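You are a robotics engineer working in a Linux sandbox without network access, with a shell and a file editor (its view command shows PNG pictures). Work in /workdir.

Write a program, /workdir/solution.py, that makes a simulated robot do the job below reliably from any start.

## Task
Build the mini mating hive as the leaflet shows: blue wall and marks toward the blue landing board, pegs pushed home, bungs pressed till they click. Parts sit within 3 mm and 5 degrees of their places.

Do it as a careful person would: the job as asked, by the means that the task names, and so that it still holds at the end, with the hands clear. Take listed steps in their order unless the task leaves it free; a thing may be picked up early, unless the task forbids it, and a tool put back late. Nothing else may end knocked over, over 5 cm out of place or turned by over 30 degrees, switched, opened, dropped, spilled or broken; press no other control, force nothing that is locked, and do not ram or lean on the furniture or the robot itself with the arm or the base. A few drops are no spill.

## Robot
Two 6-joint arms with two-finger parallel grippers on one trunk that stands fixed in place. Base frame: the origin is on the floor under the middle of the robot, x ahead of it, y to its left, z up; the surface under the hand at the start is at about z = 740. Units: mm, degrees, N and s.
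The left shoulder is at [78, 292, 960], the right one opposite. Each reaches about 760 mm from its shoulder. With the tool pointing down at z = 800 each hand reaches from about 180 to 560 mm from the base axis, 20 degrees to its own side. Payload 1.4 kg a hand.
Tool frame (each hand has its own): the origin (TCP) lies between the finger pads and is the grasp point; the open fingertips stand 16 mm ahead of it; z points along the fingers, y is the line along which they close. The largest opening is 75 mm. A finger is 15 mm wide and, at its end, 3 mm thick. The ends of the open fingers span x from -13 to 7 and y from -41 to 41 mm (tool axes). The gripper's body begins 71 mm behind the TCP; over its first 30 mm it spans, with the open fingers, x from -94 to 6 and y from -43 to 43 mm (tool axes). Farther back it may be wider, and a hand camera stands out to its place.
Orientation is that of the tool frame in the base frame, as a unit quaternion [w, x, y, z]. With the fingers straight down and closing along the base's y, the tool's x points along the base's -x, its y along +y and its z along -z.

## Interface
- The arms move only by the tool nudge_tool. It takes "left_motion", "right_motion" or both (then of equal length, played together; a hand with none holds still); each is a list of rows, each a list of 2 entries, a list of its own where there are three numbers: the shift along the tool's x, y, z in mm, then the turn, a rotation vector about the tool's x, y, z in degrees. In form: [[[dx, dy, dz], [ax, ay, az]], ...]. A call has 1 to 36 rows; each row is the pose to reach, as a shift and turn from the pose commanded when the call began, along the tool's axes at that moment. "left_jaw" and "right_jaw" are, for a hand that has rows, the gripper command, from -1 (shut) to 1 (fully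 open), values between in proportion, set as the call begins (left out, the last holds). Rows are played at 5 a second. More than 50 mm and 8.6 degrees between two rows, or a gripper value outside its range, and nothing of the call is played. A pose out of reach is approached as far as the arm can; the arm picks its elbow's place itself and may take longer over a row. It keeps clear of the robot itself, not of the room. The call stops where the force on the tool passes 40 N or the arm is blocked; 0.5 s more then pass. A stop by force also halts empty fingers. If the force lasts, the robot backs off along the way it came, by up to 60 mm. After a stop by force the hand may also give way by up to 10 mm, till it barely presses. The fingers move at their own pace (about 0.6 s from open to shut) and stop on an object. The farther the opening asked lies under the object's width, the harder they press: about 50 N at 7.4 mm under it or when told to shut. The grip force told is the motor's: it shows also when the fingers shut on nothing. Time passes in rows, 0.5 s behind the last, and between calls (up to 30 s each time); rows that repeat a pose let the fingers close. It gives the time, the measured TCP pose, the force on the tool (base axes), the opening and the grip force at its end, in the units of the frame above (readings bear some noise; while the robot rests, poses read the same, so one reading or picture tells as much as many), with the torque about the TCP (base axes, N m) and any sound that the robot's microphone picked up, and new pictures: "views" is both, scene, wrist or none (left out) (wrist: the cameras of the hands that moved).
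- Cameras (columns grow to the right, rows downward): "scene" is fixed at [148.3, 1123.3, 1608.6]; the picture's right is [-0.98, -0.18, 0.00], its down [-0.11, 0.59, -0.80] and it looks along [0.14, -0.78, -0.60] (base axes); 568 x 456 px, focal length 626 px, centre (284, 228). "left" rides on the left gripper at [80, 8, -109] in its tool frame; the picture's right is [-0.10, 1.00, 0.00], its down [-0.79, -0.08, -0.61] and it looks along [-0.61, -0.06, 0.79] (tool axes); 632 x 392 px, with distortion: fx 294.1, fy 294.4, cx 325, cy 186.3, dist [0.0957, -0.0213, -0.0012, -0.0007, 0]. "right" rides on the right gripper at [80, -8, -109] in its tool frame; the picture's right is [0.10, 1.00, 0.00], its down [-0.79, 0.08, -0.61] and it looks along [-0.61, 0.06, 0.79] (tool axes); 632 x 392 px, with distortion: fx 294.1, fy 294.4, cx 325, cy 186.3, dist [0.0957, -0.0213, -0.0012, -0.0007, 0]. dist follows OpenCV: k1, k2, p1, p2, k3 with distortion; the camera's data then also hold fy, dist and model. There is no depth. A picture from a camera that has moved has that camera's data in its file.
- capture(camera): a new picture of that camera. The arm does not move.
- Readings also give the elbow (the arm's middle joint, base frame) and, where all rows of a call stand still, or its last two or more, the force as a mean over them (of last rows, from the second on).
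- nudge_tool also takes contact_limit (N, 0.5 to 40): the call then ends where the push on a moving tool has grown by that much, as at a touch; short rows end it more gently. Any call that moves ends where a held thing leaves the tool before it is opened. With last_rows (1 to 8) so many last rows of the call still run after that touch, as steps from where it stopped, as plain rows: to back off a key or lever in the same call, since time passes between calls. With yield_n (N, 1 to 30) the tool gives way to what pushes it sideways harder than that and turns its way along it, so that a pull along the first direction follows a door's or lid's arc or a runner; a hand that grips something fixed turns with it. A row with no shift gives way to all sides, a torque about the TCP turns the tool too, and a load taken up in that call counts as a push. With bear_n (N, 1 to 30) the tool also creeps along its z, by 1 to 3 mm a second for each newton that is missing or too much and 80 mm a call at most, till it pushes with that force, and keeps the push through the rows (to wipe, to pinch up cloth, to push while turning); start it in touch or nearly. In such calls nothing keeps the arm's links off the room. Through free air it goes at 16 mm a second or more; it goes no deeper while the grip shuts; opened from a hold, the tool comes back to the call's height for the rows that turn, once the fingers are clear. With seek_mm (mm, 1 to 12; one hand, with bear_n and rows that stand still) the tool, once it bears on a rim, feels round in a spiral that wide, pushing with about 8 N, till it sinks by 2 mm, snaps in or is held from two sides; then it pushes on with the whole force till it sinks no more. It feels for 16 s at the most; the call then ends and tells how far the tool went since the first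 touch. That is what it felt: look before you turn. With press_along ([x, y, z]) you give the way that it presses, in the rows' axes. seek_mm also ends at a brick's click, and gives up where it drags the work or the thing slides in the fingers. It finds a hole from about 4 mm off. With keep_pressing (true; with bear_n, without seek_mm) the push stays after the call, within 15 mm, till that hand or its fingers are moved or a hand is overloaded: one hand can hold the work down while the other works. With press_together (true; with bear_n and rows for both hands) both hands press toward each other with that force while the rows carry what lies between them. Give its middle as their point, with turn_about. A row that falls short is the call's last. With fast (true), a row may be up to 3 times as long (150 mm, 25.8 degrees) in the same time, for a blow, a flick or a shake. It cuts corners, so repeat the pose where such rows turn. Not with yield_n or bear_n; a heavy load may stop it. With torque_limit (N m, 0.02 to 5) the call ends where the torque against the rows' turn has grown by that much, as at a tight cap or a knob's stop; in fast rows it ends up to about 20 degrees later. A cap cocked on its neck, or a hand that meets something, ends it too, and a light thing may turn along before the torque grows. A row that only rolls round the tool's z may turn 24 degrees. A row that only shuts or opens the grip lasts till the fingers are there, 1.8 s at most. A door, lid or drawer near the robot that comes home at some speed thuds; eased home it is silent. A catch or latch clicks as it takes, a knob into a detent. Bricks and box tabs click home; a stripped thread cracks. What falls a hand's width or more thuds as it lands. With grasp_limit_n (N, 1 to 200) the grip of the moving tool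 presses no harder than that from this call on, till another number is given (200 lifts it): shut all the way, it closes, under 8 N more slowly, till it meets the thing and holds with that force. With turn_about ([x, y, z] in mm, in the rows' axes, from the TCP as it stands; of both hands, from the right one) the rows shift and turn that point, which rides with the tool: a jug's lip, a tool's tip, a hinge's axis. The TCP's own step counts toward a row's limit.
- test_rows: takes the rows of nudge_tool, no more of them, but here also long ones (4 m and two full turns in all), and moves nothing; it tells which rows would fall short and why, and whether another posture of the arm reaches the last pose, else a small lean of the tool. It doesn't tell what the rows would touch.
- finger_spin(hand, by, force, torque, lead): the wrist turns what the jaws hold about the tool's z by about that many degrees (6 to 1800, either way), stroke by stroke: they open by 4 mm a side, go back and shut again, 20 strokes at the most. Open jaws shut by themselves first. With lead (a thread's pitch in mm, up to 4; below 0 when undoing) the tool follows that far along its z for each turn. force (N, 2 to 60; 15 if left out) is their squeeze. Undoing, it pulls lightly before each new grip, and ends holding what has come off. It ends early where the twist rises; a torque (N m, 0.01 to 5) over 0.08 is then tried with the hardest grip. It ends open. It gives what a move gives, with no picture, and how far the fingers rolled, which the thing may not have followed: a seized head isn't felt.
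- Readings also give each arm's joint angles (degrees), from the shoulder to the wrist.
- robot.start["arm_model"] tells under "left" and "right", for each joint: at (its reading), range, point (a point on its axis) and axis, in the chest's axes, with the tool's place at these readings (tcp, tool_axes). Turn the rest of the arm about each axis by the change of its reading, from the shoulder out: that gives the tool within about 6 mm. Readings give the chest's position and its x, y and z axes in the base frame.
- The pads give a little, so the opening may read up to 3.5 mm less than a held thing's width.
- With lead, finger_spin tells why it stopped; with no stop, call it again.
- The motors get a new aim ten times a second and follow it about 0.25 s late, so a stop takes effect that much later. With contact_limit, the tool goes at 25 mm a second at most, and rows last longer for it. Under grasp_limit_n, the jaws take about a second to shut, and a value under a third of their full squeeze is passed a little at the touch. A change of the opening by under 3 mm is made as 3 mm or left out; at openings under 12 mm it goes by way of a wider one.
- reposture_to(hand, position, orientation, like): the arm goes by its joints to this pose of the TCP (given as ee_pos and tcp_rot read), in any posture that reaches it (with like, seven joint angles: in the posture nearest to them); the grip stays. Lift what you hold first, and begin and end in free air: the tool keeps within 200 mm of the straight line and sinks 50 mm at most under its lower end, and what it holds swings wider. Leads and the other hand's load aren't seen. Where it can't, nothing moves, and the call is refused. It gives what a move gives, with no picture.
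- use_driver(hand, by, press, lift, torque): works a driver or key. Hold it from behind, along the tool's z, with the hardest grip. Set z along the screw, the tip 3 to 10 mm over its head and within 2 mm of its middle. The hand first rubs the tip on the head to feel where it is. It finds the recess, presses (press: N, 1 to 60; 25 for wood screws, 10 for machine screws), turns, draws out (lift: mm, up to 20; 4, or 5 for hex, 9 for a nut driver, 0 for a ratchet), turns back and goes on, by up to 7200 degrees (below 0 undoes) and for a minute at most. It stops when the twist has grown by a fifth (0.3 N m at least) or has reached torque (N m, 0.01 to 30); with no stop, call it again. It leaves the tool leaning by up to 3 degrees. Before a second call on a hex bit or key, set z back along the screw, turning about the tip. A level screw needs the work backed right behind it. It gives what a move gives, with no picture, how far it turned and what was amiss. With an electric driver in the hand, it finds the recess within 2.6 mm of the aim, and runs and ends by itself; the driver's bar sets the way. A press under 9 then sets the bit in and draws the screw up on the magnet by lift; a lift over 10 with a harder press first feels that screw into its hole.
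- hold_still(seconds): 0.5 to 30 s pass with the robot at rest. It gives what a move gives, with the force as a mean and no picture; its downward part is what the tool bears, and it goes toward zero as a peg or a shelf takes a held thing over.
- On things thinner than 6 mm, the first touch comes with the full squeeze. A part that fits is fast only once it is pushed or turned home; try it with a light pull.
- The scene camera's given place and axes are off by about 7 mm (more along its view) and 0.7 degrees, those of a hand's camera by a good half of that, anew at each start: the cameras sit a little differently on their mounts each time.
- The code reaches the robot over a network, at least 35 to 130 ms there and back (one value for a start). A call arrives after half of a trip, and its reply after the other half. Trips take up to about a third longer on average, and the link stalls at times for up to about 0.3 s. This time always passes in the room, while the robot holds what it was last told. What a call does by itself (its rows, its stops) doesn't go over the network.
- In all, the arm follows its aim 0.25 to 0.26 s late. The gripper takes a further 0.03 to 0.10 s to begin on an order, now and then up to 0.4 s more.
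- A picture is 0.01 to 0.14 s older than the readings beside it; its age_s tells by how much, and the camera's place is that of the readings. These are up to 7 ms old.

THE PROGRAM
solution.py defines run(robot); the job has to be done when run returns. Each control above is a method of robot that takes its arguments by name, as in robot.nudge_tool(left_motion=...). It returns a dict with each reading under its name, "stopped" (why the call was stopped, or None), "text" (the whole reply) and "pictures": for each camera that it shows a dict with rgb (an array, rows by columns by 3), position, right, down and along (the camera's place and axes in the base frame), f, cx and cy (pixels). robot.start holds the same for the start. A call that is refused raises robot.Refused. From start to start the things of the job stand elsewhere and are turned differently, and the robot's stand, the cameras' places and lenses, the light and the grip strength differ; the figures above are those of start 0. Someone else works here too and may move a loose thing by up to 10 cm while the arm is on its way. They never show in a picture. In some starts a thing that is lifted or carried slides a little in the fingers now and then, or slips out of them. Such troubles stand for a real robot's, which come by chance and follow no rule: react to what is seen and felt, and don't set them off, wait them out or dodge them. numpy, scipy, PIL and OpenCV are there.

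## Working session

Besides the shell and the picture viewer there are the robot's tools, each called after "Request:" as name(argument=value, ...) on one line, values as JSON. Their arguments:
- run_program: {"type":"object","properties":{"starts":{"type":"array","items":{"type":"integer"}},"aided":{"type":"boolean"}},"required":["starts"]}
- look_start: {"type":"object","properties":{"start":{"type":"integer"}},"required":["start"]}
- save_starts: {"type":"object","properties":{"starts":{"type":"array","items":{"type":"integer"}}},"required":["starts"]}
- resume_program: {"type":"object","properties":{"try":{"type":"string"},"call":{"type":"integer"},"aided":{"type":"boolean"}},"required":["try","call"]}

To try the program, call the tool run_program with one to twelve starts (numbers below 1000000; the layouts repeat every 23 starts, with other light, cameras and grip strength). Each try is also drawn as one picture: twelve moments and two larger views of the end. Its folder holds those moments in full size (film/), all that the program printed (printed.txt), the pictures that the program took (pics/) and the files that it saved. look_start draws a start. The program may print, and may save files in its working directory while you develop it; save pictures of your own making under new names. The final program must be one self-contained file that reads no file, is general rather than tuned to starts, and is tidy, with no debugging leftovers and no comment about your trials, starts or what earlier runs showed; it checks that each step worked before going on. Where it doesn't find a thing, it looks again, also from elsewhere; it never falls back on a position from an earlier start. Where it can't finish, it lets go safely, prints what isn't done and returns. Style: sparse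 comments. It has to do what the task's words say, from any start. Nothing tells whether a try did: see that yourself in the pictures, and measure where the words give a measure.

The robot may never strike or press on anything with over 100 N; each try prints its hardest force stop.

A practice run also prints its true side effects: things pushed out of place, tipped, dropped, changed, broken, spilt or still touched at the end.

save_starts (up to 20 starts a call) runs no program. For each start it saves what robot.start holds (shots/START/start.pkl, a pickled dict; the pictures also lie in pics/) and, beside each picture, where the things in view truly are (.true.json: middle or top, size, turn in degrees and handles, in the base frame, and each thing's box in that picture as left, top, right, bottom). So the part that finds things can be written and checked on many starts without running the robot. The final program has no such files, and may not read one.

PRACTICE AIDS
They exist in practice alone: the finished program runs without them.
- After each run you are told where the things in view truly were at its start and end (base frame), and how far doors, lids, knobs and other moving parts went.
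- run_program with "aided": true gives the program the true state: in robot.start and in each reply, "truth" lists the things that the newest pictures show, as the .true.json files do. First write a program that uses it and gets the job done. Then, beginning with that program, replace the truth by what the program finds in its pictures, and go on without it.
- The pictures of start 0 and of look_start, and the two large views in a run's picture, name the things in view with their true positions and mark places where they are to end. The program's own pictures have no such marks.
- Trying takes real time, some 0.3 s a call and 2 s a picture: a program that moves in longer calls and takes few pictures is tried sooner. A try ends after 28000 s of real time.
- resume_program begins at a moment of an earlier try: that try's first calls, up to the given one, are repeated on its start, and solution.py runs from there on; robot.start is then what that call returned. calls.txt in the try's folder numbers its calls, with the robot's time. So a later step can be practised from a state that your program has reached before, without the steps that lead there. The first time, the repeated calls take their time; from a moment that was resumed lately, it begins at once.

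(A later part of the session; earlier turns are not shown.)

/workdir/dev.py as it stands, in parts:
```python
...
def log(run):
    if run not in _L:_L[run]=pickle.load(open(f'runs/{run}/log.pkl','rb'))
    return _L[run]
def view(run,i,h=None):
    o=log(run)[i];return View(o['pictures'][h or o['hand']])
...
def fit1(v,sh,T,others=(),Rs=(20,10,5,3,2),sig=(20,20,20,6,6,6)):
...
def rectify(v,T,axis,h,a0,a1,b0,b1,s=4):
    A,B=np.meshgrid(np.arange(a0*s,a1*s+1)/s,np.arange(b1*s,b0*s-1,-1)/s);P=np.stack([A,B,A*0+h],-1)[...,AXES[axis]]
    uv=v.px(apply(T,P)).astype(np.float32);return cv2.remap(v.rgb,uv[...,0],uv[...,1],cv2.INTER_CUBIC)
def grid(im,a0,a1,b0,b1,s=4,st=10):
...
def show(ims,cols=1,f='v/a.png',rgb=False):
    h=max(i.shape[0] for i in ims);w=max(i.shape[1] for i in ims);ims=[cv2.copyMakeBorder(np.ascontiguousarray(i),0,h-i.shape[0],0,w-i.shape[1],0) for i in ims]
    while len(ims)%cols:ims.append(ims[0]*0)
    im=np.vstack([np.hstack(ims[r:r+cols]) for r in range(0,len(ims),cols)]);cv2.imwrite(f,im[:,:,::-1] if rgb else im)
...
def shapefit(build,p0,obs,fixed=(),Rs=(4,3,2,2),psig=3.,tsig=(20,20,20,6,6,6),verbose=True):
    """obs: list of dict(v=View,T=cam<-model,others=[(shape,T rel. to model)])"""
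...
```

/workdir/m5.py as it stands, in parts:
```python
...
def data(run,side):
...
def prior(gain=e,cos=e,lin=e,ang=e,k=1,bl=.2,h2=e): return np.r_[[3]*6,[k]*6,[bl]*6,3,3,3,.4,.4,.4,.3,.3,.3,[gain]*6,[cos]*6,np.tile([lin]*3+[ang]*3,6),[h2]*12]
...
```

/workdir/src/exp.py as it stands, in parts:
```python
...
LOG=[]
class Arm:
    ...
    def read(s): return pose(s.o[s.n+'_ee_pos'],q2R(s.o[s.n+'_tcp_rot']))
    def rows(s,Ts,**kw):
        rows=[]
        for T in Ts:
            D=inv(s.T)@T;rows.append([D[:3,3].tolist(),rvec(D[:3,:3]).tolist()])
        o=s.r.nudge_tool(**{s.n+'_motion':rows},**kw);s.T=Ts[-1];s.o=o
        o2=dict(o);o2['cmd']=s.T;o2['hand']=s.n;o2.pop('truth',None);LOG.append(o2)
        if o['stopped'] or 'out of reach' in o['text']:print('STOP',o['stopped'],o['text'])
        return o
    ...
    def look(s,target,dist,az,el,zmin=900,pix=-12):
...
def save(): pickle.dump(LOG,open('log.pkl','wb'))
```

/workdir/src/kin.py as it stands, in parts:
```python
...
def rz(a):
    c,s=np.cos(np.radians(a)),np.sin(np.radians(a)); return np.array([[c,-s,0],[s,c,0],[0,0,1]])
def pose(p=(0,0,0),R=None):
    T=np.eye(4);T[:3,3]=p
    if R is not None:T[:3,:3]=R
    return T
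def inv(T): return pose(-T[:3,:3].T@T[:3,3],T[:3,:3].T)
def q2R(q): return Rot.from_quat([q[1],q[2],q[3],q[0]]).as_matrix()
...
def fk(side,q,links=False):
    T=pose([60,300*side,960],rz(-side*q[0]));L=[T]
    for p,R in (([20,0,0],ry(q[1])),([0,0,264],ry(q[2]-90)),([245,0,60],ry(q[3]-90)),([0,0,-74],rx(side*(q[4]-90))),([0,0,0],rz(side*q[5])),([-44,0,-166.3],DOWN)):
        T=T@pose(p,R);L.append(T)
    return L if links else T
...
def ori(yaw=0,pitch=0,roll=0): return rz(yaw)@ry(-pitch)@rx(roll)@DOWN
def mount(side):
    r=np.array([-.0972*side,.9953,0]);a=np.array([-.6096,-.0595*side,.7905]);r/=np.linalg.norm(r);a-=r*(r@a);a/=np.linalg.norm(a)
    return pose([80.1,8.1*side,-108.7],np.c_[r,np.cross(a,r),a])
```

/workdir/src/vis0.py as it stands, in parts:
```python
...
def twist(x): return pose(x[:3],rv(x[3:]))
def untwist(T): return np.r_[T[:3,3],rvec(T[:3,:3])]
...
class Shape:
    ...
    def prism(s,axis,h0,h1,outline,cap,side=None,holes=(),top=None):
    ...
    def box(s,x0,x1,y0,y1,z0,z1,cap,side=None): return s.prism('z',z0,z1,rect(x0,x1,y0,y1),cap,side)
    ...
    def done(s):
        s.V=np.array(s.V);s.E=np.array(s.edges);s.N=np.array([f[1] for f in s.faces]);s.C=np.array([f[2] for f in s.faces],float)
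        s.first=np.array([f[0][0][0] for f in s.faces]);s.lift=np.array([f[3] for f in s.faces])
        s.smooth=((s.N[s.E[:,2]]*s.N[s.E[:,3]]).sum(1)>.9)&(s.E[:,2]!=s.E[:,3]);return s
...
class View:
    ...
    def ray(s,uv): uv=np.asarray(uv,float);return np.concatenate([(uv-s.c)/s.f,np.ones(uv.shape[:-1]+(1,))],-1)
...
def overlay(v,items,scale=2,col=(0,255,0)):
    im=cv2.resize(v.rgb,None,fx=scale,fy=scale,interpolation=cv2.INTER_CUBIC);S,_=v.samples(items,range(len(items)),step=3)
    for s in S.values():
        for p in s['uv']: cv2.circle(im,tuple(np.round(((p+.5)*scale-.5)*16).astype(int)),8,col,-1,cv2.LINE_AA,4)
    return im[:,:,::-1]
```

```bash
cd /workdir; cat > m6.py <<'E'
exec(open('m5.py').read().split('A=[]')[0])
A=pickle.load(open('A.pkl','rb'))
def go(nm,pr,show=None):
    R=[];X=[];ev=0
    for r,J,w in A:
        w=w*3;H=J.T*w**2@J+np.diag(1/pr**2);x=np.linalg.solve(H,-J.T@(w**2*r));R.append((r+J@x).reshape(-1,6));X.append(x)
        ev+=(((r+J@x)*w)**2).sum()+((x/pr)**2).sum()+np.linalg.slogdet(H)[1]+2*np.log(pr).sum()
    print(nm,np.vstack(R).std(0),round(ev))
    if show is not None:print(np.array(X)[:,show].round(1))
p=prior();p[39:42]=15;go('basepos',p,np.r_[:12,18:21,39:42])
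p[42:45]=1;go('basepose',p,np.r_[:12,18:21,39:45])
q=p.copy();q[27:33]=2;go('+gain',q,np.r_[27:33])
q=p.copy();q[27:39]=2;go('+gaincos',q)
q=p.copy();q[45:75]=np.tile([2]*3+[e]*3,5);go('+lin',q)
q=p.copy();q[45:75]=np.tile([e]*3+[.4]*3,5);go('+ang',q)
q=p.copy();q[6:12]=e;go('-k',q)
q=p.copy();q[6:12]=.15;go('k.15',q,np.r_[:18])
q=p.copy();q[12:18]=e;go('-bl',q)
E
python3 m6.py
```

```text
basepos [0.41 0.57 0.51 0.1  0.13 0.11] 2482
[[ -1.1  -0.1   4.   -2.3  -2.3   0.1   0.    0.   -0.8   0.7  -0.7   0.   -0.7  -0.4   1.4 -10.6   1.5   0.1]
 [ -0.1   0.    3.5   0.4  -0.8   2.3   0.    0.   -0.6   0.4   0.3   0.   -1.    1.6  -2.3   3.6  -5.6  -0.6]
 [  0.7   0.3  -2.6   3.6   1.5   3.8   0.    0.    0.4   0.    0.1   0.    5.9  -1.5   4.7  13.3   4.5  -1.1]
 [  0.4   1.7  -3.4  -4.    2.2   2.1   0.   -0.    0.3   0.2   0.6   0.   -1.9   0.9 -11.1 -23.6  -3.3   1.1]
 [  0.    0.5  -2.3  -0.    0.6  -1.7   0.   -0.    0.3   0.2  -0.7   0.   -1.    4.4  -0.6  -3.6  -1.2   0.7]
 [  0.2   0.   -0.5   2.1   1.1  -0.4   0.    0.    0.2   0.4  -1.4   0.   -0.1   1.9   2.5   6.5   1.1  -4.5]
 [  0.   -0.3  -1.8   5.    1.9  -0.8   0.    0.    0.2   0.6  -0.3   0.   -2.4   0.8  -6.8  16.3  -5.6  -5.7]
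 [  0.1  -0.8   3.    5.5   0.5  -0.7   0.    0.   -0.8   1.1  -0.2   0.   -1.9   0.7  -7.   17.    1.1 -12.3]]
basepose [0.34 0.45 0.33 0.07 0.1  0.07] 2020
[[ -1.    0.4   0.1  -2.1  -2.8   0.3   0.    0.   -0.    0.5   0.1   0.   -0.5  -1.6   2.8 -10.5   2.8   1.3   0.4  -0.7   0.1]
 [ -0.3   0.2   1.3   0.9  -1.7   2.4   0.    0.   -0.2   0.4   1.    0.   -1.4   1.6  -2.5   5.3  -5.4  -3.7  -0.3  -1.   -0. ]
 [  0.6   0.3  -2.1   3.6   1.7   3.7   0.    0.    0.4   0.1   0.5   0.    5.9  -1.6   4.9  13.3   3.9  -0.9  -0.2  -0.1  -0.1]
 [  0.4   1.9  -2.5  -4.    1.6   2.3   0.   -0.1   0.1   0.3   0.4   0.   -2.2   1.3 -11.9 -22.2  -4.6   0.6  -0.5  -0.4   0. ]
 [  0.    1.   -1.2   0.5   0.1  -1.7   0.    0.   -0.    0.4   0.7   0.   -0.8   4.1  -0.2  -2.6  -0.5  -2.2   0.1  -0.9  -0. ]
 [  0.1   0.7   1.3   2.3   0.2  -0.3   0.    0.   -0.2   0.4   0.1   0.    0.2   1.2   3.6   8.   -0.4  -4.9   0.1  -1.5   0. ]
 [  0.1   0.2  -1.3   4.8   1.5  -0.7   0.    0.    0.2   0.7   1.    0.   -2.6   0.1  -5.7  17.4  -4.6  -4.   -0.   -0.7  -0. ]
 [  0.1  -0.1   0.6   5.2  -0.3  -0.5   0.    0.1  -0.2   0.7   0.8   0.   -2.1  -0.1  -5.3  18.2  -0.9  -9.1  -0.2  -1.    0. ]]
+gain [0.32 0.45 0.31 0.06 0.09 0.07] 2156
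[[-0.1 -0.5 -0.2  0.1 -0.3 -0.1]
 [ 0.2  0.5 -0.  -0.2 -0.5  0.1]
 [ 0.  -0.6 -0.1 -0.4 -0.5 -0. ]
 [-0.3 -1.3  0.7  0.9 -0.2  0. ]
 [-0.  -1.5 -0.1 -0.5 -0.6 -0.1]
 [ 0.1 -0.   0.1  0.3 -0.1 -0. ]
 [-0.  -0.2 -0.1 -0.2 -0.4 -0.1]
 [-0.3 -0.6  0.  -0.5 -0.5  0. ]]
+gaincos [0.32 0.42 0.27 0.06 0.08 0.06] 2217
+lin [0.31 0.41 0.28 0.06 0.09 0.07] 2016
+ang [0.31 0.39 0.32 0.06 0.08 0.07] 2033
-k [0.37 0.47 0.37 0.08 0.11 0.09] 2024
k.15 [0.35 0.46 0.34 0.08 0.1  0.08] 1982
[[-1.   0.4 -0.4 -2.1 -2.8  0.3  0.   0.   0.1  0.2  0.   0.  -0.1 -0.1 -0.1 -0.1 -0.  -0.1]
 [-0.2 -0.1  0.3  1.  -1.7  2.4  0.   0.  -0.   0.1  0.1  0.  -0.1 -0.1 -0.  -0.  -0.1 -0.1]
 [ 0.6  0.3 -0.7  3.5  1.7  3.7  0.   0.   0.1  0.1  0.   0.  -0.1 -0.   0.  -0.1 -0.  -0.2]
 [ 0.4  1.9 -2.2 -4.1  1.7  2.3  0.  -0.1  0.1  0.2  0.   0.  -0.2 -0.  -0.  -0.  -0.1 -0.2]
 [ 0.   0.9 -1.6  0.5  0.2 -1.6  0.   0.   0.1  0.2  0.   0.  -0.2 -0.  -0.  -0.1 -0.1 -0.1]
 [ 0.1  0.7  0.4  2.3  0.2 -0.3  0.   0.  -0.   0.2  0.   0.  -0.2 -0.1  0.  -0.  -0.2 -0.1]
 [ 0.1  0.1 -1.3  4.6  1.5 -0.7  0.   0.   0.2  0.4  0.1  0.  -0.2 -0.1  0.  -0.1 -0.1 -0.2]
 [ 0.1 -0.1 -0.6  5.1 -0.3 -0.5  0.   0.   0.   0.2  0.1  0.  -0.1 -0.   0.1 -0.1 -0.  -0.1]]
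-bl [0.52 0.67 0.55 0.1  0.15 0.19] 2965
```

```bash
cd /workdir; cat > m7.py <<'E'
exec(open('m5.py').read().split('A=[]')[0])
# x: 0:6 offs,6:12 k,12:18 bl,18:24 mount,24:27 floor,27:33 base,33:39 offsets acting on the turn only, 39:42 shift in arm plane frame
def model(x,d):
    sd,q,tq,sg,T,W=d
    q1=q+x[:6]+x[6:12]*tq+x[12:18]*sg;F=fk(sd,q1);F[:3,:3]=fk(sd,q1+x[33:39])[:3,:3];B=pose([60,300*sd,960])
    F[:3,3]+=rz(-sd*q[0])@x[39:42]
    return untwist(inv(B@twist(x[27:33])@inv(B)@F@mount(sd)@twist(x[18:24]))@W@twist([x[24],x[25],0,0,0,x[26]])@inv(T))
A=[]
for run in sorted(set(o['run'] for o in P)):
    for side in(1,-1):
        D=data(run,side);x=np.zeros(42)
        for it in range(2):
            r=np.concatenate([model(x,d) for d in D]);J=np.array([np.concatenate([model(x+1e-3*u,d) for d in D])-r for u in np.eye(42)]).T/1e-3;r=r-J@x
            w=np.tile([1,1,1,4,4,4],len(D));x=np.linalg.solve(J.T*w**2@J+np.diag(1/np.r_[[2]*6,[.1]*6,[.2]*6,3,3,3,.4,.4,.4,.3,.3,.3,15,15,15,1,1,1,[2]*6,5,5,5]**2),-J.T@(w**2*r))
        A.append((r,J,w))
exec(open('m6.py').read().split("rb'))")[1].split('p=prior')[0])
def pr(off=2,k=.1,bp=e,br=e,turn=e,pl=e):return np.r_[off*np.ones(6),k*np.ones(6),[.2]*6,3,3,3,.4,.4,.4,.3,.3,.3,[bp]*3,[br]*3,turn*np.ones(6),[pl]*3]
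go('base',pr(bp=12,br=.6),np.r_[:6,18:21,27:33])
go('turn',pr(turn=2.5,off=.7))
go('turn+br',pr(turn=2.5,off=.7,br=.6))
go('turn+br+bp',pr(turn=2.5,off=.7,br=.6,bp=4),np.r_[:6,18:21,27:39])
go('plane',pr(pl=12,br=.6))
go('plane+base',pr(pl=8,br=.6,bp=8),np.r_[27:33,39:42])
go('base k',pr(bp=12,br=.6,k=np.array([e,.05,.05,1,1,e])),np.r_[6:12])
E
python3 m7.py
```

```text
base [0.35 0.46 0.34 0.08 0.1  0.08] 1952
[[ -1.    0.4  -0.3  -2.1  -2.8   0.3  -0.5  -1.5   2.7 -10.6   3.    1.5   0.4  -0.6   0.1]
 [ -0.3  -0.1   0.3   0.9  -1.7   2.4  -1.2   1.9  -2.9   4.9  -5.9  -2.6  -0.7  -0.7  -0. ]
 [  0.6   0.3  -0.3   3.4   1.7   3.6   5.7  -1.3   4.5  13.1   3.6  -0.4  -0.2   0.   -0.1]
 [  0.5   1.9  -2.   -4.1   1.6   2.3  -2.    1.4 -12.  -22.4  -4.6   1.5  -0.6  -0.4   0. ]
 [  0.1   0.8  -1.5   0.4   0.2  -1.6  -0.8   4.5  -0.7  -3.   -0.3  -1.6   0.2  -0.6  -0. ]
 [  0.1   0.7   0.3   2.3   0.2  -0.3   0.2   1.2   3.7   7.5  -0.6  -3.9  -0.1  -1.3   0. ]
 [  0.1   0.2  -0.9   4.5   1.5  -0.7  -2.7   0.5  -6.3  16.8  -4.3  -2.4   0.3  -0.4  -0. ]
 [  0.1  -0.1  -0.6   5.   -0.3  -0.5  -2.2   0.1  -5.6  17.6  -1.2  -7.3  -0.4  -0.7  -0. ]]
turn [0.81 0.91 0.85 0.11 0.15 0.12] 4434
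turn+br [0.75 0.84 0.75 0.1  0.13 0.1 ] 3936
turn+br+bp [0.37 0.42 0.33 0.07 0.1  0.08] 2127
[[ -0.5   0.2  -0.4  -1.9  -2.7   0.1  -0.8  -1.2   2.4  -9.9   3.8  -0.1   0.4  -0.6   0.4  -0.2   0.    0.    0.   -0.1   0.2]
 [ -0.1  -0.4   0.4   0.1  -1.2   0.2   0.7   1.3  -1.9   2.5  -7.1  -3.6  -0.6  -0.7  -0.1  -0.7   0.3   0.3   0.3  -0.5   2.1]
 [  0.2   0.3   0.2   2.7   1.7   0.2   3.3  -1.7   5.2  11.5   1.8   2.5  -0.1   0.   -0.2   0.2   0.1   0.1   0.1  -0.1   3.8]
 [  0.4   1.6  -1.5  -3.4   1.8   0.1  -0.5   2.1 -12.2 -18.4  -4.    0.8  -0.7  -0.6   0.3   0.4  -0.2  -0.2  -0.2  -0.3   2.4]
 [  0.1   0.6  -1.    0.2   0.   -0.1   0.2   4.2  -0.6  -2.3   1.2  -1.2   0.2  -0.4  -0.1  -0.8   0.1   0.1   0.1   0.2  -2.1]
 [ -0.    0.5   0.1   2.    0.3   0.    0.    1.    3.9   5.7   0.2  -4.2  -0.2  -1.3  -0.    0.1   0.1   0.1   0.1  -0.2  -0.2]
 [ -0.1   0.2  -0.5   3.9   1.6   0.   -2.4   0.1  -6.   15.4  -5.   -0.3   0.3  -0.5   0.   -0.    0.1   0.1   0.1  -0.1  -0.7]
 [ -0.2  -0.2  -0.2   4.1  -0.1  -0.1  -2.4  -0.7  -4.7  13.8   0.1  -4.   -0.5  -0.7  -0.1   0.3   0.1   0.1   0.1  -0.2  -0.1]]
plane [0.69 0.66 0.58 0.09 0.11 0.09] 2990
plane+base [0.32 0.44 0.34 0.08 0.1  0.08] 1984
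[[ -9.9   2.9   0.4   0.4  -0.6   0.1  -0.7  -0.5   0.5]
 [  1.   -6.8  -1.2  -0.7  -0.5  -0.    4.   -2.5  -1.3]
 [ 12.9   3.3  -0.1  -0.2   0.   -0.1  -0.    0.2  -0.1]
 [-21.4  -1.5   1.3  -0.4  -0.6   0.1  -3.7  -3.9   1.4]
 [ -2.5   0.   -0.9   0.2  -0.6  -0.   -0.5  -1.   -0.9]
 [  7.5   0.3  -1.8  -0.   -1.3   0.   -0.8  -0.7  -2. ]
 [ 16.7  -4.9  -1.3   0.3  -0.4  -0.   -0.5   0.5  -1.5]
 [ 16.2  -1.   -3.6  -0.4  -0.7   0.    1.1  -0.5  -3.8]]
base k [0.35 0.46 0.34 0.07 0.1  0.07] 1927
[[ 0.   0.  -0.   0.4  0.1  0. ]
 [ 0.   0.  -0.   0.3  0.9  0. ]
 [ 0.   0.   0.   0.2  0.5  0. ]
 [ 0.  -0.   0.   0.3  0.4  0. ]
 [ 0.   0.  -0.   0.4  0.5  0. ]
 [ 0.   0.  -0.   0.3 -0.   0. ]
 [ 0.   0.   0.   0.8  0.8  0. ]
 [ 0.   0.1 -0.   0.4  0.7  0. ]]
```

```bash
cd /workdir
python3 m2.py | grep 'L=' ; cat > src/t3.py <<'E'
def run(robot):
    L=Arm(robot,'left');R=Arm(robot,'right')
    def lk(A,*a,**k):
        o=A.look(*a,**k)
        if o: print(len(LOG)-1,A.n,a,np.round(A.T[:3,3]))
    R.go(pose([280,-450,980],ori()))
    L.go(pose([300,200,980],ori()))
    for y in (200,90,-10):
        L.go(pose([570,y+20,960],ori(-20,32)),views='wrist')
        L.go(pose([620,y+20,930],ori(-20,35)),views='wrist')
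    L.go(pose([400,200,980],ori(0,15)))
    for A in (L,R):
        A.go(pose([380,100*A.side,950],ori(0,15)))
        A.go(pose([400,50,830],ori(0,5)))
        for j in (1,.5,0,-.5,-1,1):
            A.rows([A.T]*5,**{A.n+'_jaw':j},views='wrist');print(len(LOG)-1,A.o[A.n+'_gripper_width'])
        A.go(pose([380,100*A.side,950],ori(0,15)))
        A.go(pose([280,450*A.side,980],ori()))
    R.go(pose([330,-150,950],ori()))
    L.go(pose([330,120,1000],ori(-90,35)))
    for yaw in (0,45,90,135,-45):
        R.go(pose([340,-130,900],ori(yaw)))
        for T in (pose([340,70,980],ori(-90,40)),pose([340,90,920],ori(-90,62))):
            L.go(T,views='wrist');LOG[-1]['other']=R.T
    save()
E
cat src/kin.py src/exp.py src/t3.py > solution.py
```

```text
L=124.92 a0=-78.38(±0.1) a1=-41.58 b0=8.60 b1=31.40 y0=57.19 y1=62.80 r0=-74.72 r1=26.78 ry=35.80 rz=9.74 o0=-65.94 o1=17.96 oy=26.97 p0=58.26 p1=98.74 py=41.76 bx=-149.84 by=44.88 bz=14.84 z0=-0.39
```

Request:
run_program(starts=[36], aided=true)

```text
start 36: the program ran to its end; ended at 92 s after 44 calls; force stops 0; side effects: none; picture: runs/007_start36/film.png
truly, at the start (base frame, mm): hive floor middle [395.0, 30.0, 747.0], turned -90.0 degrees; long side wall middle [476.0, 306.0, 807.0], turned -90.0 degrees; long side wall middle [509.0, 306.0, 807.0], turned -90.0 degrees; entrance wall middle [373.0, 307.0, 811.0], turned -90.0 degrees; vent wall middle [406.0, 306.0, 811.0], turned -90.0 degrees; feeder partition middle [443.0, 306.0, 800.0], turned -90.0 degrees; floor screen middle [203.0, 128.0, 750.0], turned -85.0 degrees; feeder cup middle [560.0, -233.0, 788.0], turned 107.0 degrees; feeder ladder middle [660.0, -304.0, 789.0], turned -177.0 degrees; mini frame middle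 [375.0, -221.0, 788.0], turned -91.0 degrees; mini frame middle [413.0, -222.0, 788.0], turned -91.0 degrees; mini frame middle [451.0, -222.0, 788.0], turned -91.0 degrees; mini frame middle [489.0, -223.0, 788.0], turned -91.0 degrees; entrance slide middle [190.0, 8.0, 798.0], turned -86.0 degrees; vent slide middle [236.0, 12.0, 798.0], turned -86.0 degrees; inner cover middle [232.0, -312.0, 751.0], turned -90.0 degrees
truly, at the end (base frame, mm): hive floor middle [395.0, 30.0, 747.0], turned -90.0 degrees; long side wall middle [476.0, 306.0, 807.0], turned -90.0 degrees; long side wall middle [509.0, 306.0, 807.0], turned -90.0 degrees; entrance wall middle [373.0, 307.0, 811.0], turned -90.0 degrees; vent wall middle [406.0, 306.0, 811.0], turned -90.0 degrees; feeder partition middle [443.0, 306.0, 800.0], turned -90.0 degrees; floor screen middle [203.0, 128.0, 750.0], turned -85.0 degrees; feeder cup middle [560.0, -233.0, 788.0], turned 107.0 degrees; feeder ladder middle [660.0, -304.0, 789.0], turned -177.0 degrees; mini frame middle [375.0, -221.0, 788.0], turned -91.0 degrees; mini frame middle [413.0, -222.0, 788.0], turned -91.0 degrees; mini frame middle [451.0, -222.0, 788.0], turned -91.0 degrees; mini frame middle [489.0, -223.0, 788.0], turned -91.0 degrees; entrance slide middle [190.0, 8.0, 798.0], turned -86.0 degrees; vent slide middle [236.0, 12.0, 798.0], turned -86.0 degrees; inner cover middle [232.0, -312.0, 751.0], turned -90.0 degrees
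unreachable [570.  10. 960.] None
unreachable [620.  10. 930.] None
9 75.0
10 56.1
11 38.0
12 18.9
13 0.0
14 75.0
19 75.0
20 56.1
21 38.0
22 18.9
23 0.0
24 74.5
```

```bash
cd /workdir; python3 - <<'E'
exec(open('dev.py').read())
L=log('007_start36');print([i for i,o in enumerate(L) if o['pictures']])
g=lambda i:L[i]['pictures'][L[i]['hand']]['rgb']
show([cv2.resize(g(i)[:300,60:620][::-1,::-1],None,fx=1.5,fy=1.5,interpolation=cv2.INTER_CUBIC) for i in (2,3,4,5)],2,rgb=True)
br=lambda im:(255*(im/255)**.6).astype(np.uint8)
show([br(g(i)) for i in (9,11,13,30,31,33,34,37,43)],3,'v/b.png',rgb=True)
E
```

```text
[2, 3, 4, 5, 9, 10, 11, 12, 13, 14, 19, 20, 21, 22, 23, 24, 30, 31, 33, 34, 36, 37, 39, 40, 42, 43]
```

View /workdir/v/a.png

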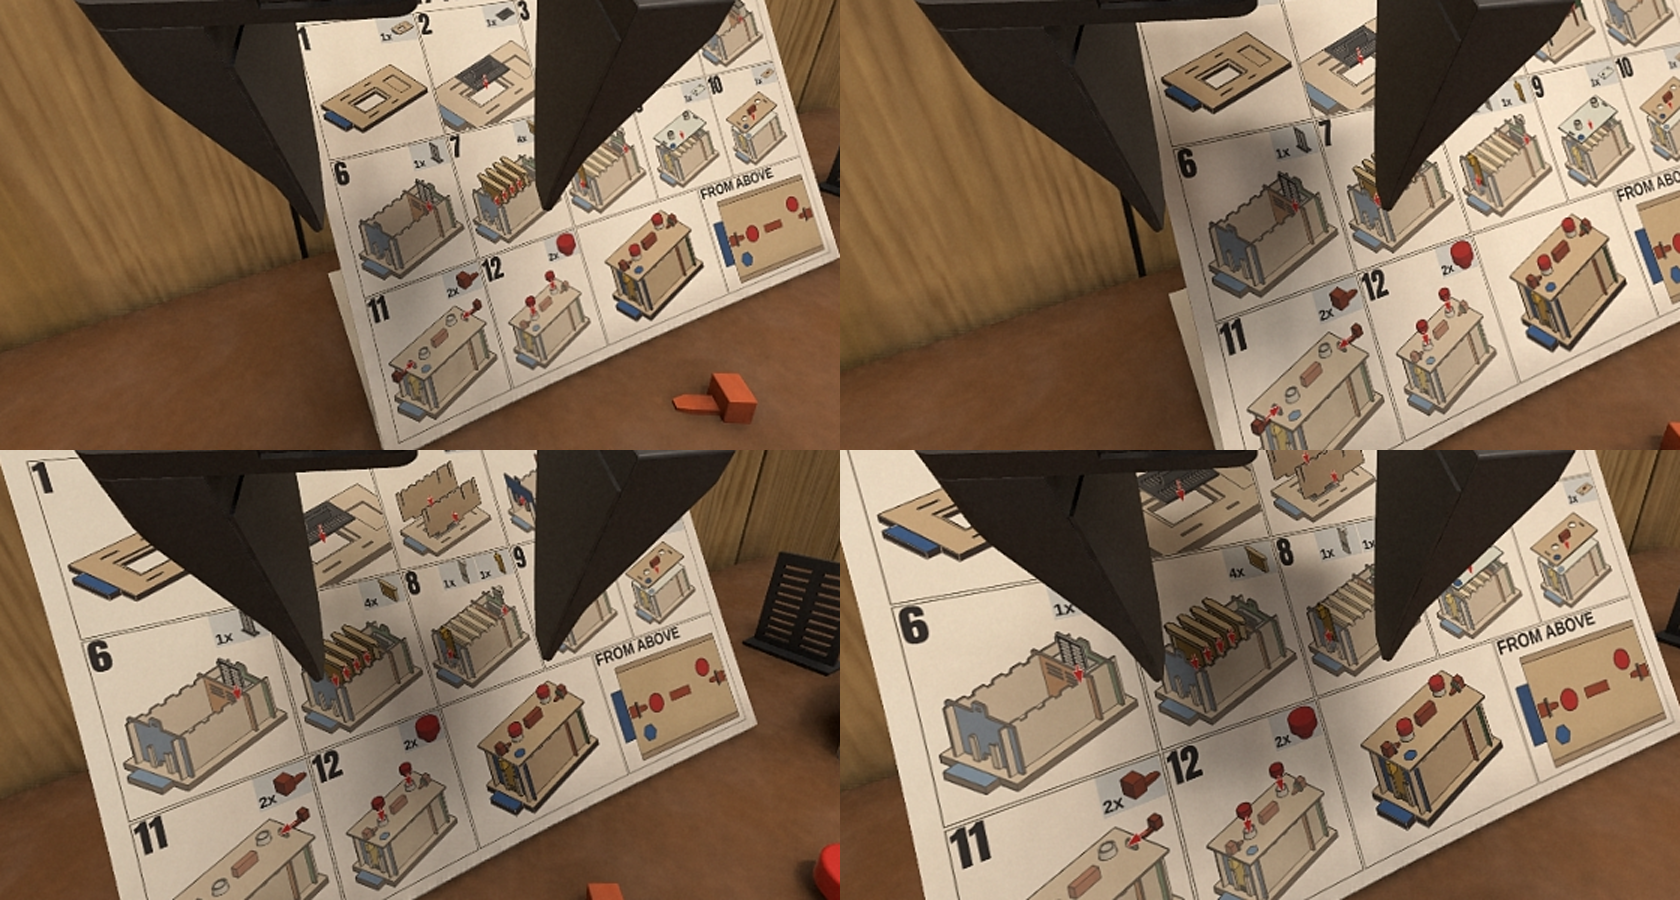

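View /workdir/v/b.png

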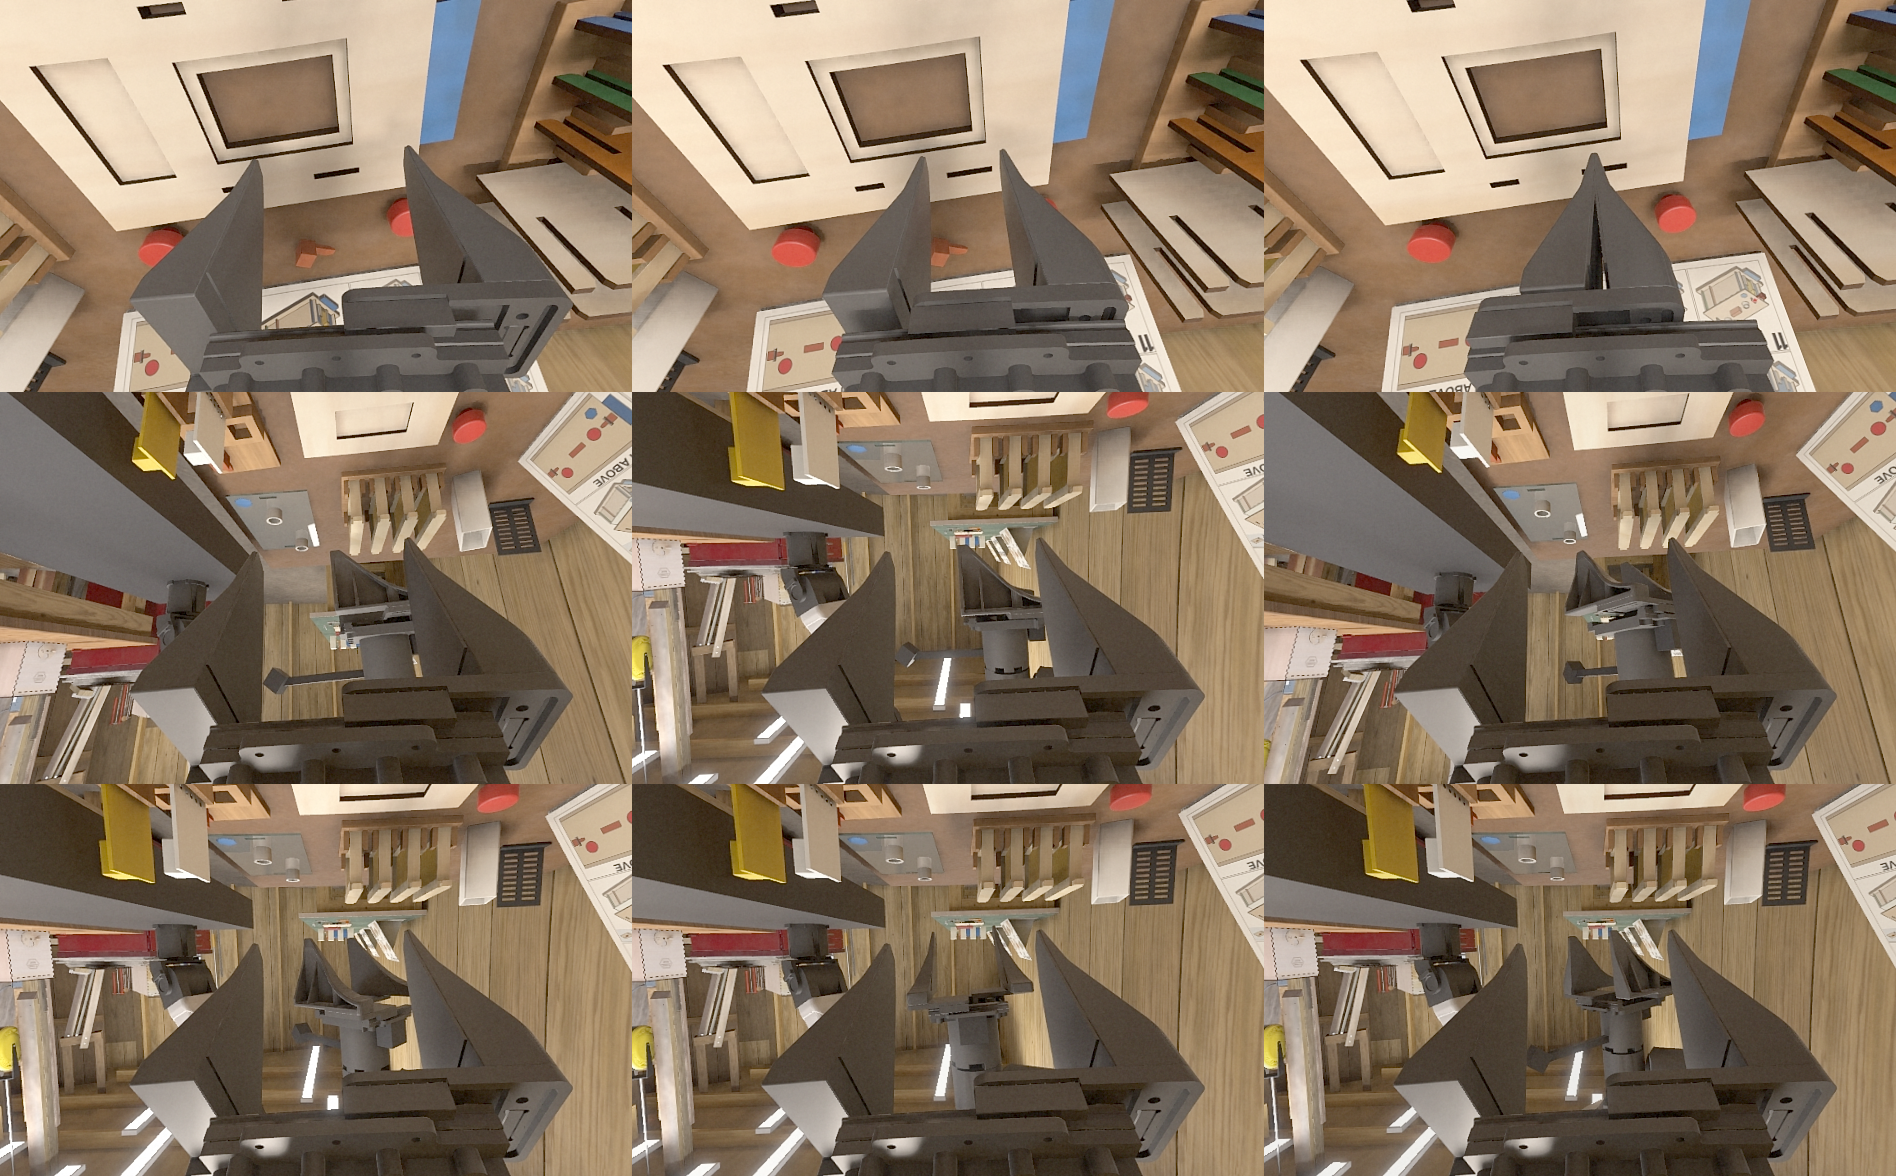

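```bash
cd /workdir; cat > m8.py <<'E'
exec(open('dev.py').read())
L=log('007_start36');ims=[]
br=lambda im:(255*np.clip(im/200,0,1)**.6).astype(np.uint8)
for i,ax,h,b in ((31,'y',45,(-130,110,-200,40)),(40,'y',0,(-120,120,-200,40)),(37,'x',0,(-120,120,-200,40))):
    o=L[i];v=view('007_start36',i);T=inv(v.T)@pose(o['right_ee_pos'],q2R(o['right_tcp_rot']))
    print(inv(T)[:3,3])
    ims.append(grid(br(rectify(v,T,ax,h,*b,s=2.5)),*b,s=2.5))
show(ims,3,rgb=True)
ims=[]
for i in (9,13):
    v=view('007_start36',i);im=br(cv2.resize(v.rgb[130:,100:600],None,fx=2,fy=2,interpolation=cv2.INTER_CUBIC));ims.append(grid(im[::-1],100,600,130,392,2,20)[::-1])
show(ims,1,'v/b.png',rgb=True)
E
python3 m8.py
```

```text
[ -7.83 356.91   5.42]
[-254.29 -251.35  -11.1 ]
[-358.02   -0.44   -9.52]
```

View /workdir/v/a.png

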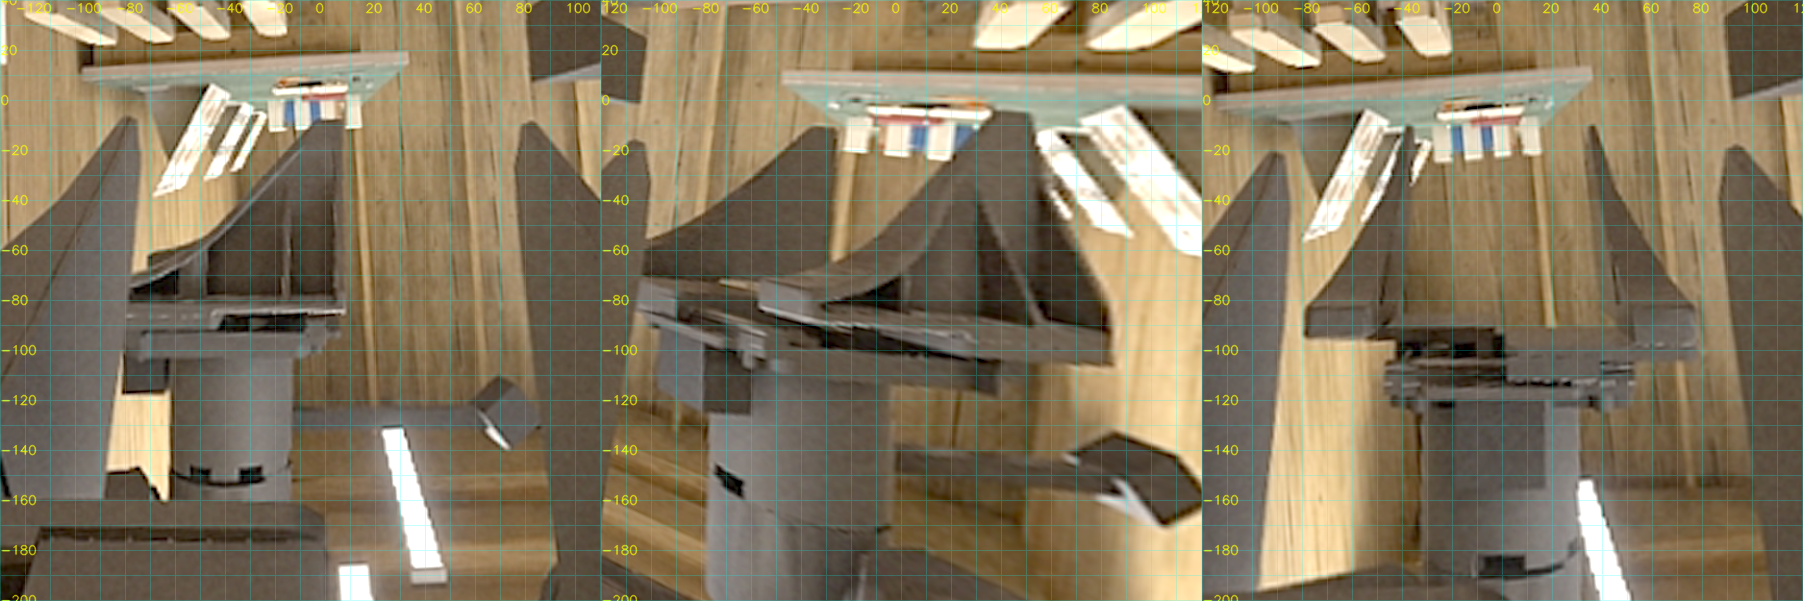

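View /workdir/v/b.png

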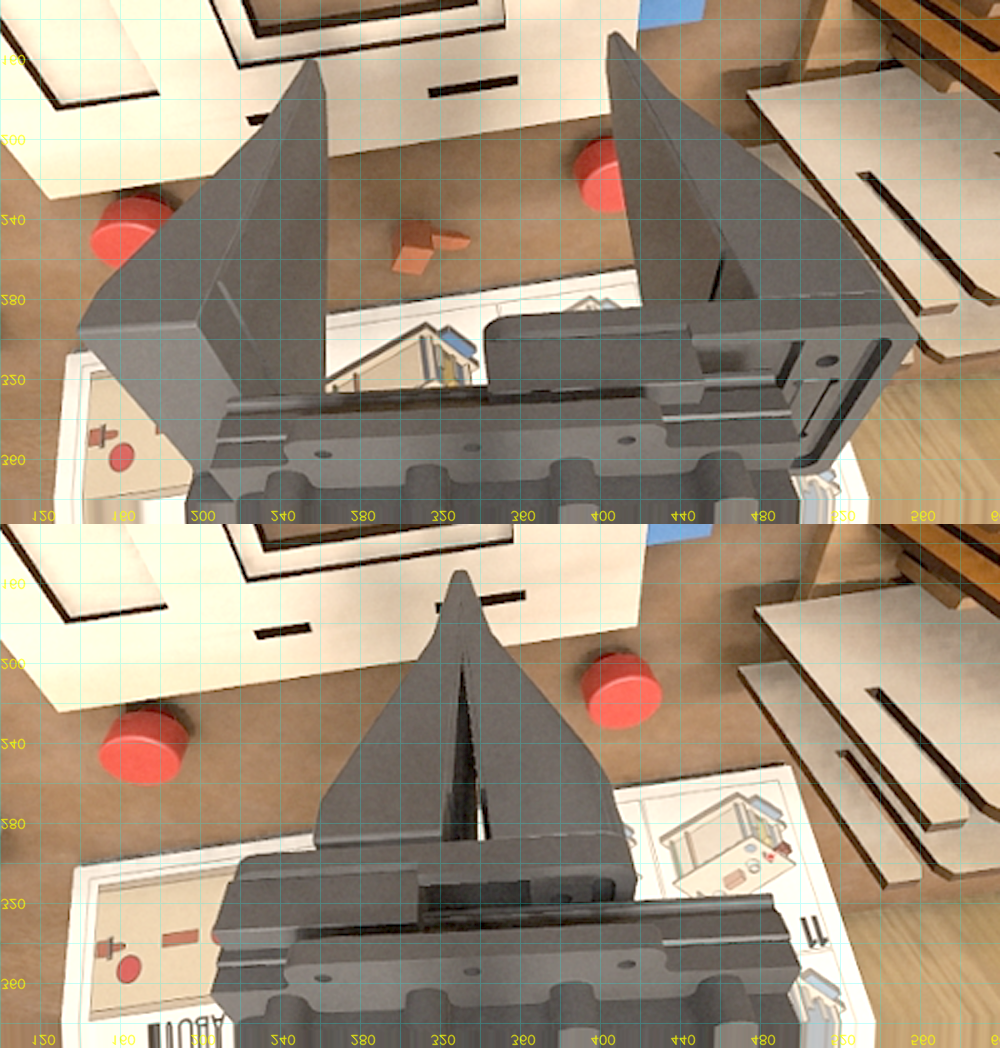

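```bash
cd /workdir; cat > m9.py <<'E'
exec(open('dev.py').read())
import inspect
def defaults(f): return {k:v.default for k,v in inspect.signature(f).parameters.items()}
v=view('007_start36',13);M=mount(1)
def bp(u,w,x=6.5):
    d=M[:3,:3]@v.ray([u,w]);return (M[:3,3]+d*(x-M[0,3])/d[0])[1:]
for p in [(329,154),(315,187),(345,187),(330,197),(259,267),(256,290),(395,247),(405,265),(407,280),(417,295),(417,315),(322,288),(339,287),(218,297),(215,308)]:print(p,bp(*p),end=' ')
print()
for p in [(254,160),(406,146),(138,294),(198,290),(341,297),(556,295),(551,277)]:print(p,bp(*p),end=' ')
print()
for p in [(212,331),(487,318),(205,350),(498,352),(243,345),(425,331)]:print(p,bp(*p,-3),bp(*p,-10),end=' ')
E
python3 m9.py
```

```text
(329, 154) [ 2.83 11.66] (315, 187) [ -3.22 -13.21] (345, 187) [  9.05 -14.74] (330, 197) [  2.88 -20.34] (259, 267) [-19.74 -51.7 ] (256, 290) [-19.16 -59.77] (395, 247) [ 23.05 -47.23] (405, 265) [ 24.67 -54.22] (407, 280) [ 24.15 -59.32] (417, 295) [ 25.77 -64.09] (417, 315) [ 24.41 -69.63] (322, 288) [  0.06 -60.34] (339, 287) [  4.9  -60.32] (218, 297) [-30.   -61.35] (215, 308) [-29.86 -64.72] 
(254, 160) [-33.7   11.92] (406, 146) [39.45 13.06] (138, 294) [-55.34 -58.85] (198, 290) [-36.88 -58.66] (341, 297) [  5.33 -63.46] (556, 295) [ 60.38 -66.19] (551, 277) [ 62.22 -60.93] 
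(212, 331) [-33.46 -66.33] [-36.96 -62.76] (487, 318) [ 45.28 -66.45] [ 48.41 -62.9 ] (205, 350) [-33.82 -71.63] [-37.35 -68.51] (498, 352) [ 44.23 -75.36] [ 47.28 -72.55] (243, 345) [-23.13 -70.74] [-25.76 -67.54] (425, 331) [ 27.56 -69.23] [ 29.19 -65.9 ] 
```

```bash
cd /workdir; cat > m10.py <<'E'
exec(open('dev.py').read())
import inspect
def defaults(f): return {k:v.default for k,v in inspect.signature(f).parameters.items()}
G=(45,43,44)
def grip(zt=16,t0=1.8,z1=-9.5,t1=6,z2=-45,t2=21,z3=-55,t3=22.2,xf=6.5,b0=-2,b1=-25,b2=-72,b3=-88,i2=2,i3=2.5,zb=-59,yb=-2,side=1):
    s=Shape()
    for g in(1,-1):
        S=[(zt,b0,0,t0),(z1,b1,0,t1),(z2,b2,i2,t2),(z3,b3,i3,t3)]
        R=lambda a:[(xf,g*(37.5+a[2])),(xf,g*(37.5+a[3])),(a[1],g*(37.5+a[3])),(a[1],g*(37.5+a[2]))]
        for a,b in zip(S,S[1:]):s.prism('z',b[0],a[0],R(b),G,top=R(a))
    s.box(-6,xf,*sorted((side*(yb+4),side*59)),-66,zb,G)
    s.box(-85,-3,-40,40,-90,-62,G)
    return s.done()
if __name__=='__main__':
  for h,sd in(('left',1),('right',-1)):
    obs=[]
    for st in range(40):
        v=View(pickle.load(open(f'shots/{st}/start.pkl','rb'))['pictures'][h]);T0=inv(mount(sd))
        T,f,s=fit1(v,grip(side=sd),T0,Rs=(20,10,5,3),sig=(4,4,4,.5,.5,.5));obs.append(dict(v=v,T=T,T0=T0,up=-T[:3,2]))
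    p=shapefit(grip,dict(defaults(grip),side=sd),obs,fixed=('side','xf','b3','i2','i3'),tsig=(4,4,4,.4,.4,.4),Rs=(5,4,3,2,2))
    X=np.array([untwist(inv(mount(sd))@inv(o['T'])) for o in obs]);print(X.mean(0),X.std(0),X[[15,21,35,36]])
    if sd==1:show([overlay(o['v'],[(grip(**p),o['T'])])[260:,200:1200] for o in obs[:2]])
E
python3 m10.py
```

```text
zt=13.89(±0.1) t0=2.23 z1=-11.29(±0.2) t1=5.69 z2=-45.39(±0.1) t2=19.65 z3=-56.37 t3=23.73 b0=-6.77(±0.2) b1=-26.07(±0.2) b2=-57.21(±0.4) zb=-59.59 yb=-1.79
inl [0.4  0.27 0.38 0.28 0.26 0.3  0.21 0.42 0.44 0.43 0.4  0.38 0.28 0.31 0.27 0.45 0.34 0.35 0.29 0.41 0.25 0.43 0.44 0.41 0.44 0.25 0.19 0.25 0.26 0.25 0.37 0.29 0.22 0.43 0.25 0.2  0.28 0.51 0.38
 0.29]
[-0.51  0.79  2.02  0.02 -0.12 -0.21] [2.56 1.58 3.75 0.25 0.36 0.34] [[-0.94  1.41  1.59  0.06  0.07  0.21]
 [ 6.05  0.63  3.49  0.02  0.21  0.29]
 [-2.83  2.02  7.38 -0.15  0.64 -0.8 ]
 [-3.87 -0.32 -0.72  0.36  0.53 -0.07]]
zt=18.61(±0.2) t0=1.66 z1=-8.50(±0.2) t1=6.09 z2=-44.04(±0.1) t2=20.66 z3=-55.49 t3=24.66 b0=-7.41(±0.3) b1=-27.90(±0.2) b2=-59.65(±0.3) zb=-59.45 yb=-1.83
inl [0.38 0.44 0.23 0.41 0.4  0.23 0.37 0.41 0.44 0.44 0.23 0.41 0.43 0.22 0.43 0.45 0.43 0.44 0.41 0.2  0.25 0.23 0.42 0.4  0.28 0.26 0.25 0.43 0.41 0.34 0.28 0.22 0.34 0.32 0.24 0.25 0.32 0.25 0.28
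 0.4 ]
[-0.4   0.    1.62  0.12  0.03 -0.  ] [2.21 1.75 3.33 0.29 0.28 0.33] [[-1.23 -0.06  2.28  0.03 -0.07  0.19]
 [-2.34 -1.65 -1.53  0.14  0.12  0.04]
 [-0.36  2.04  1.13 -0.03  0.07 -0.13]
 [-2.39 -0.66  0.17  0.06  0.08 -0.2 ]]
```

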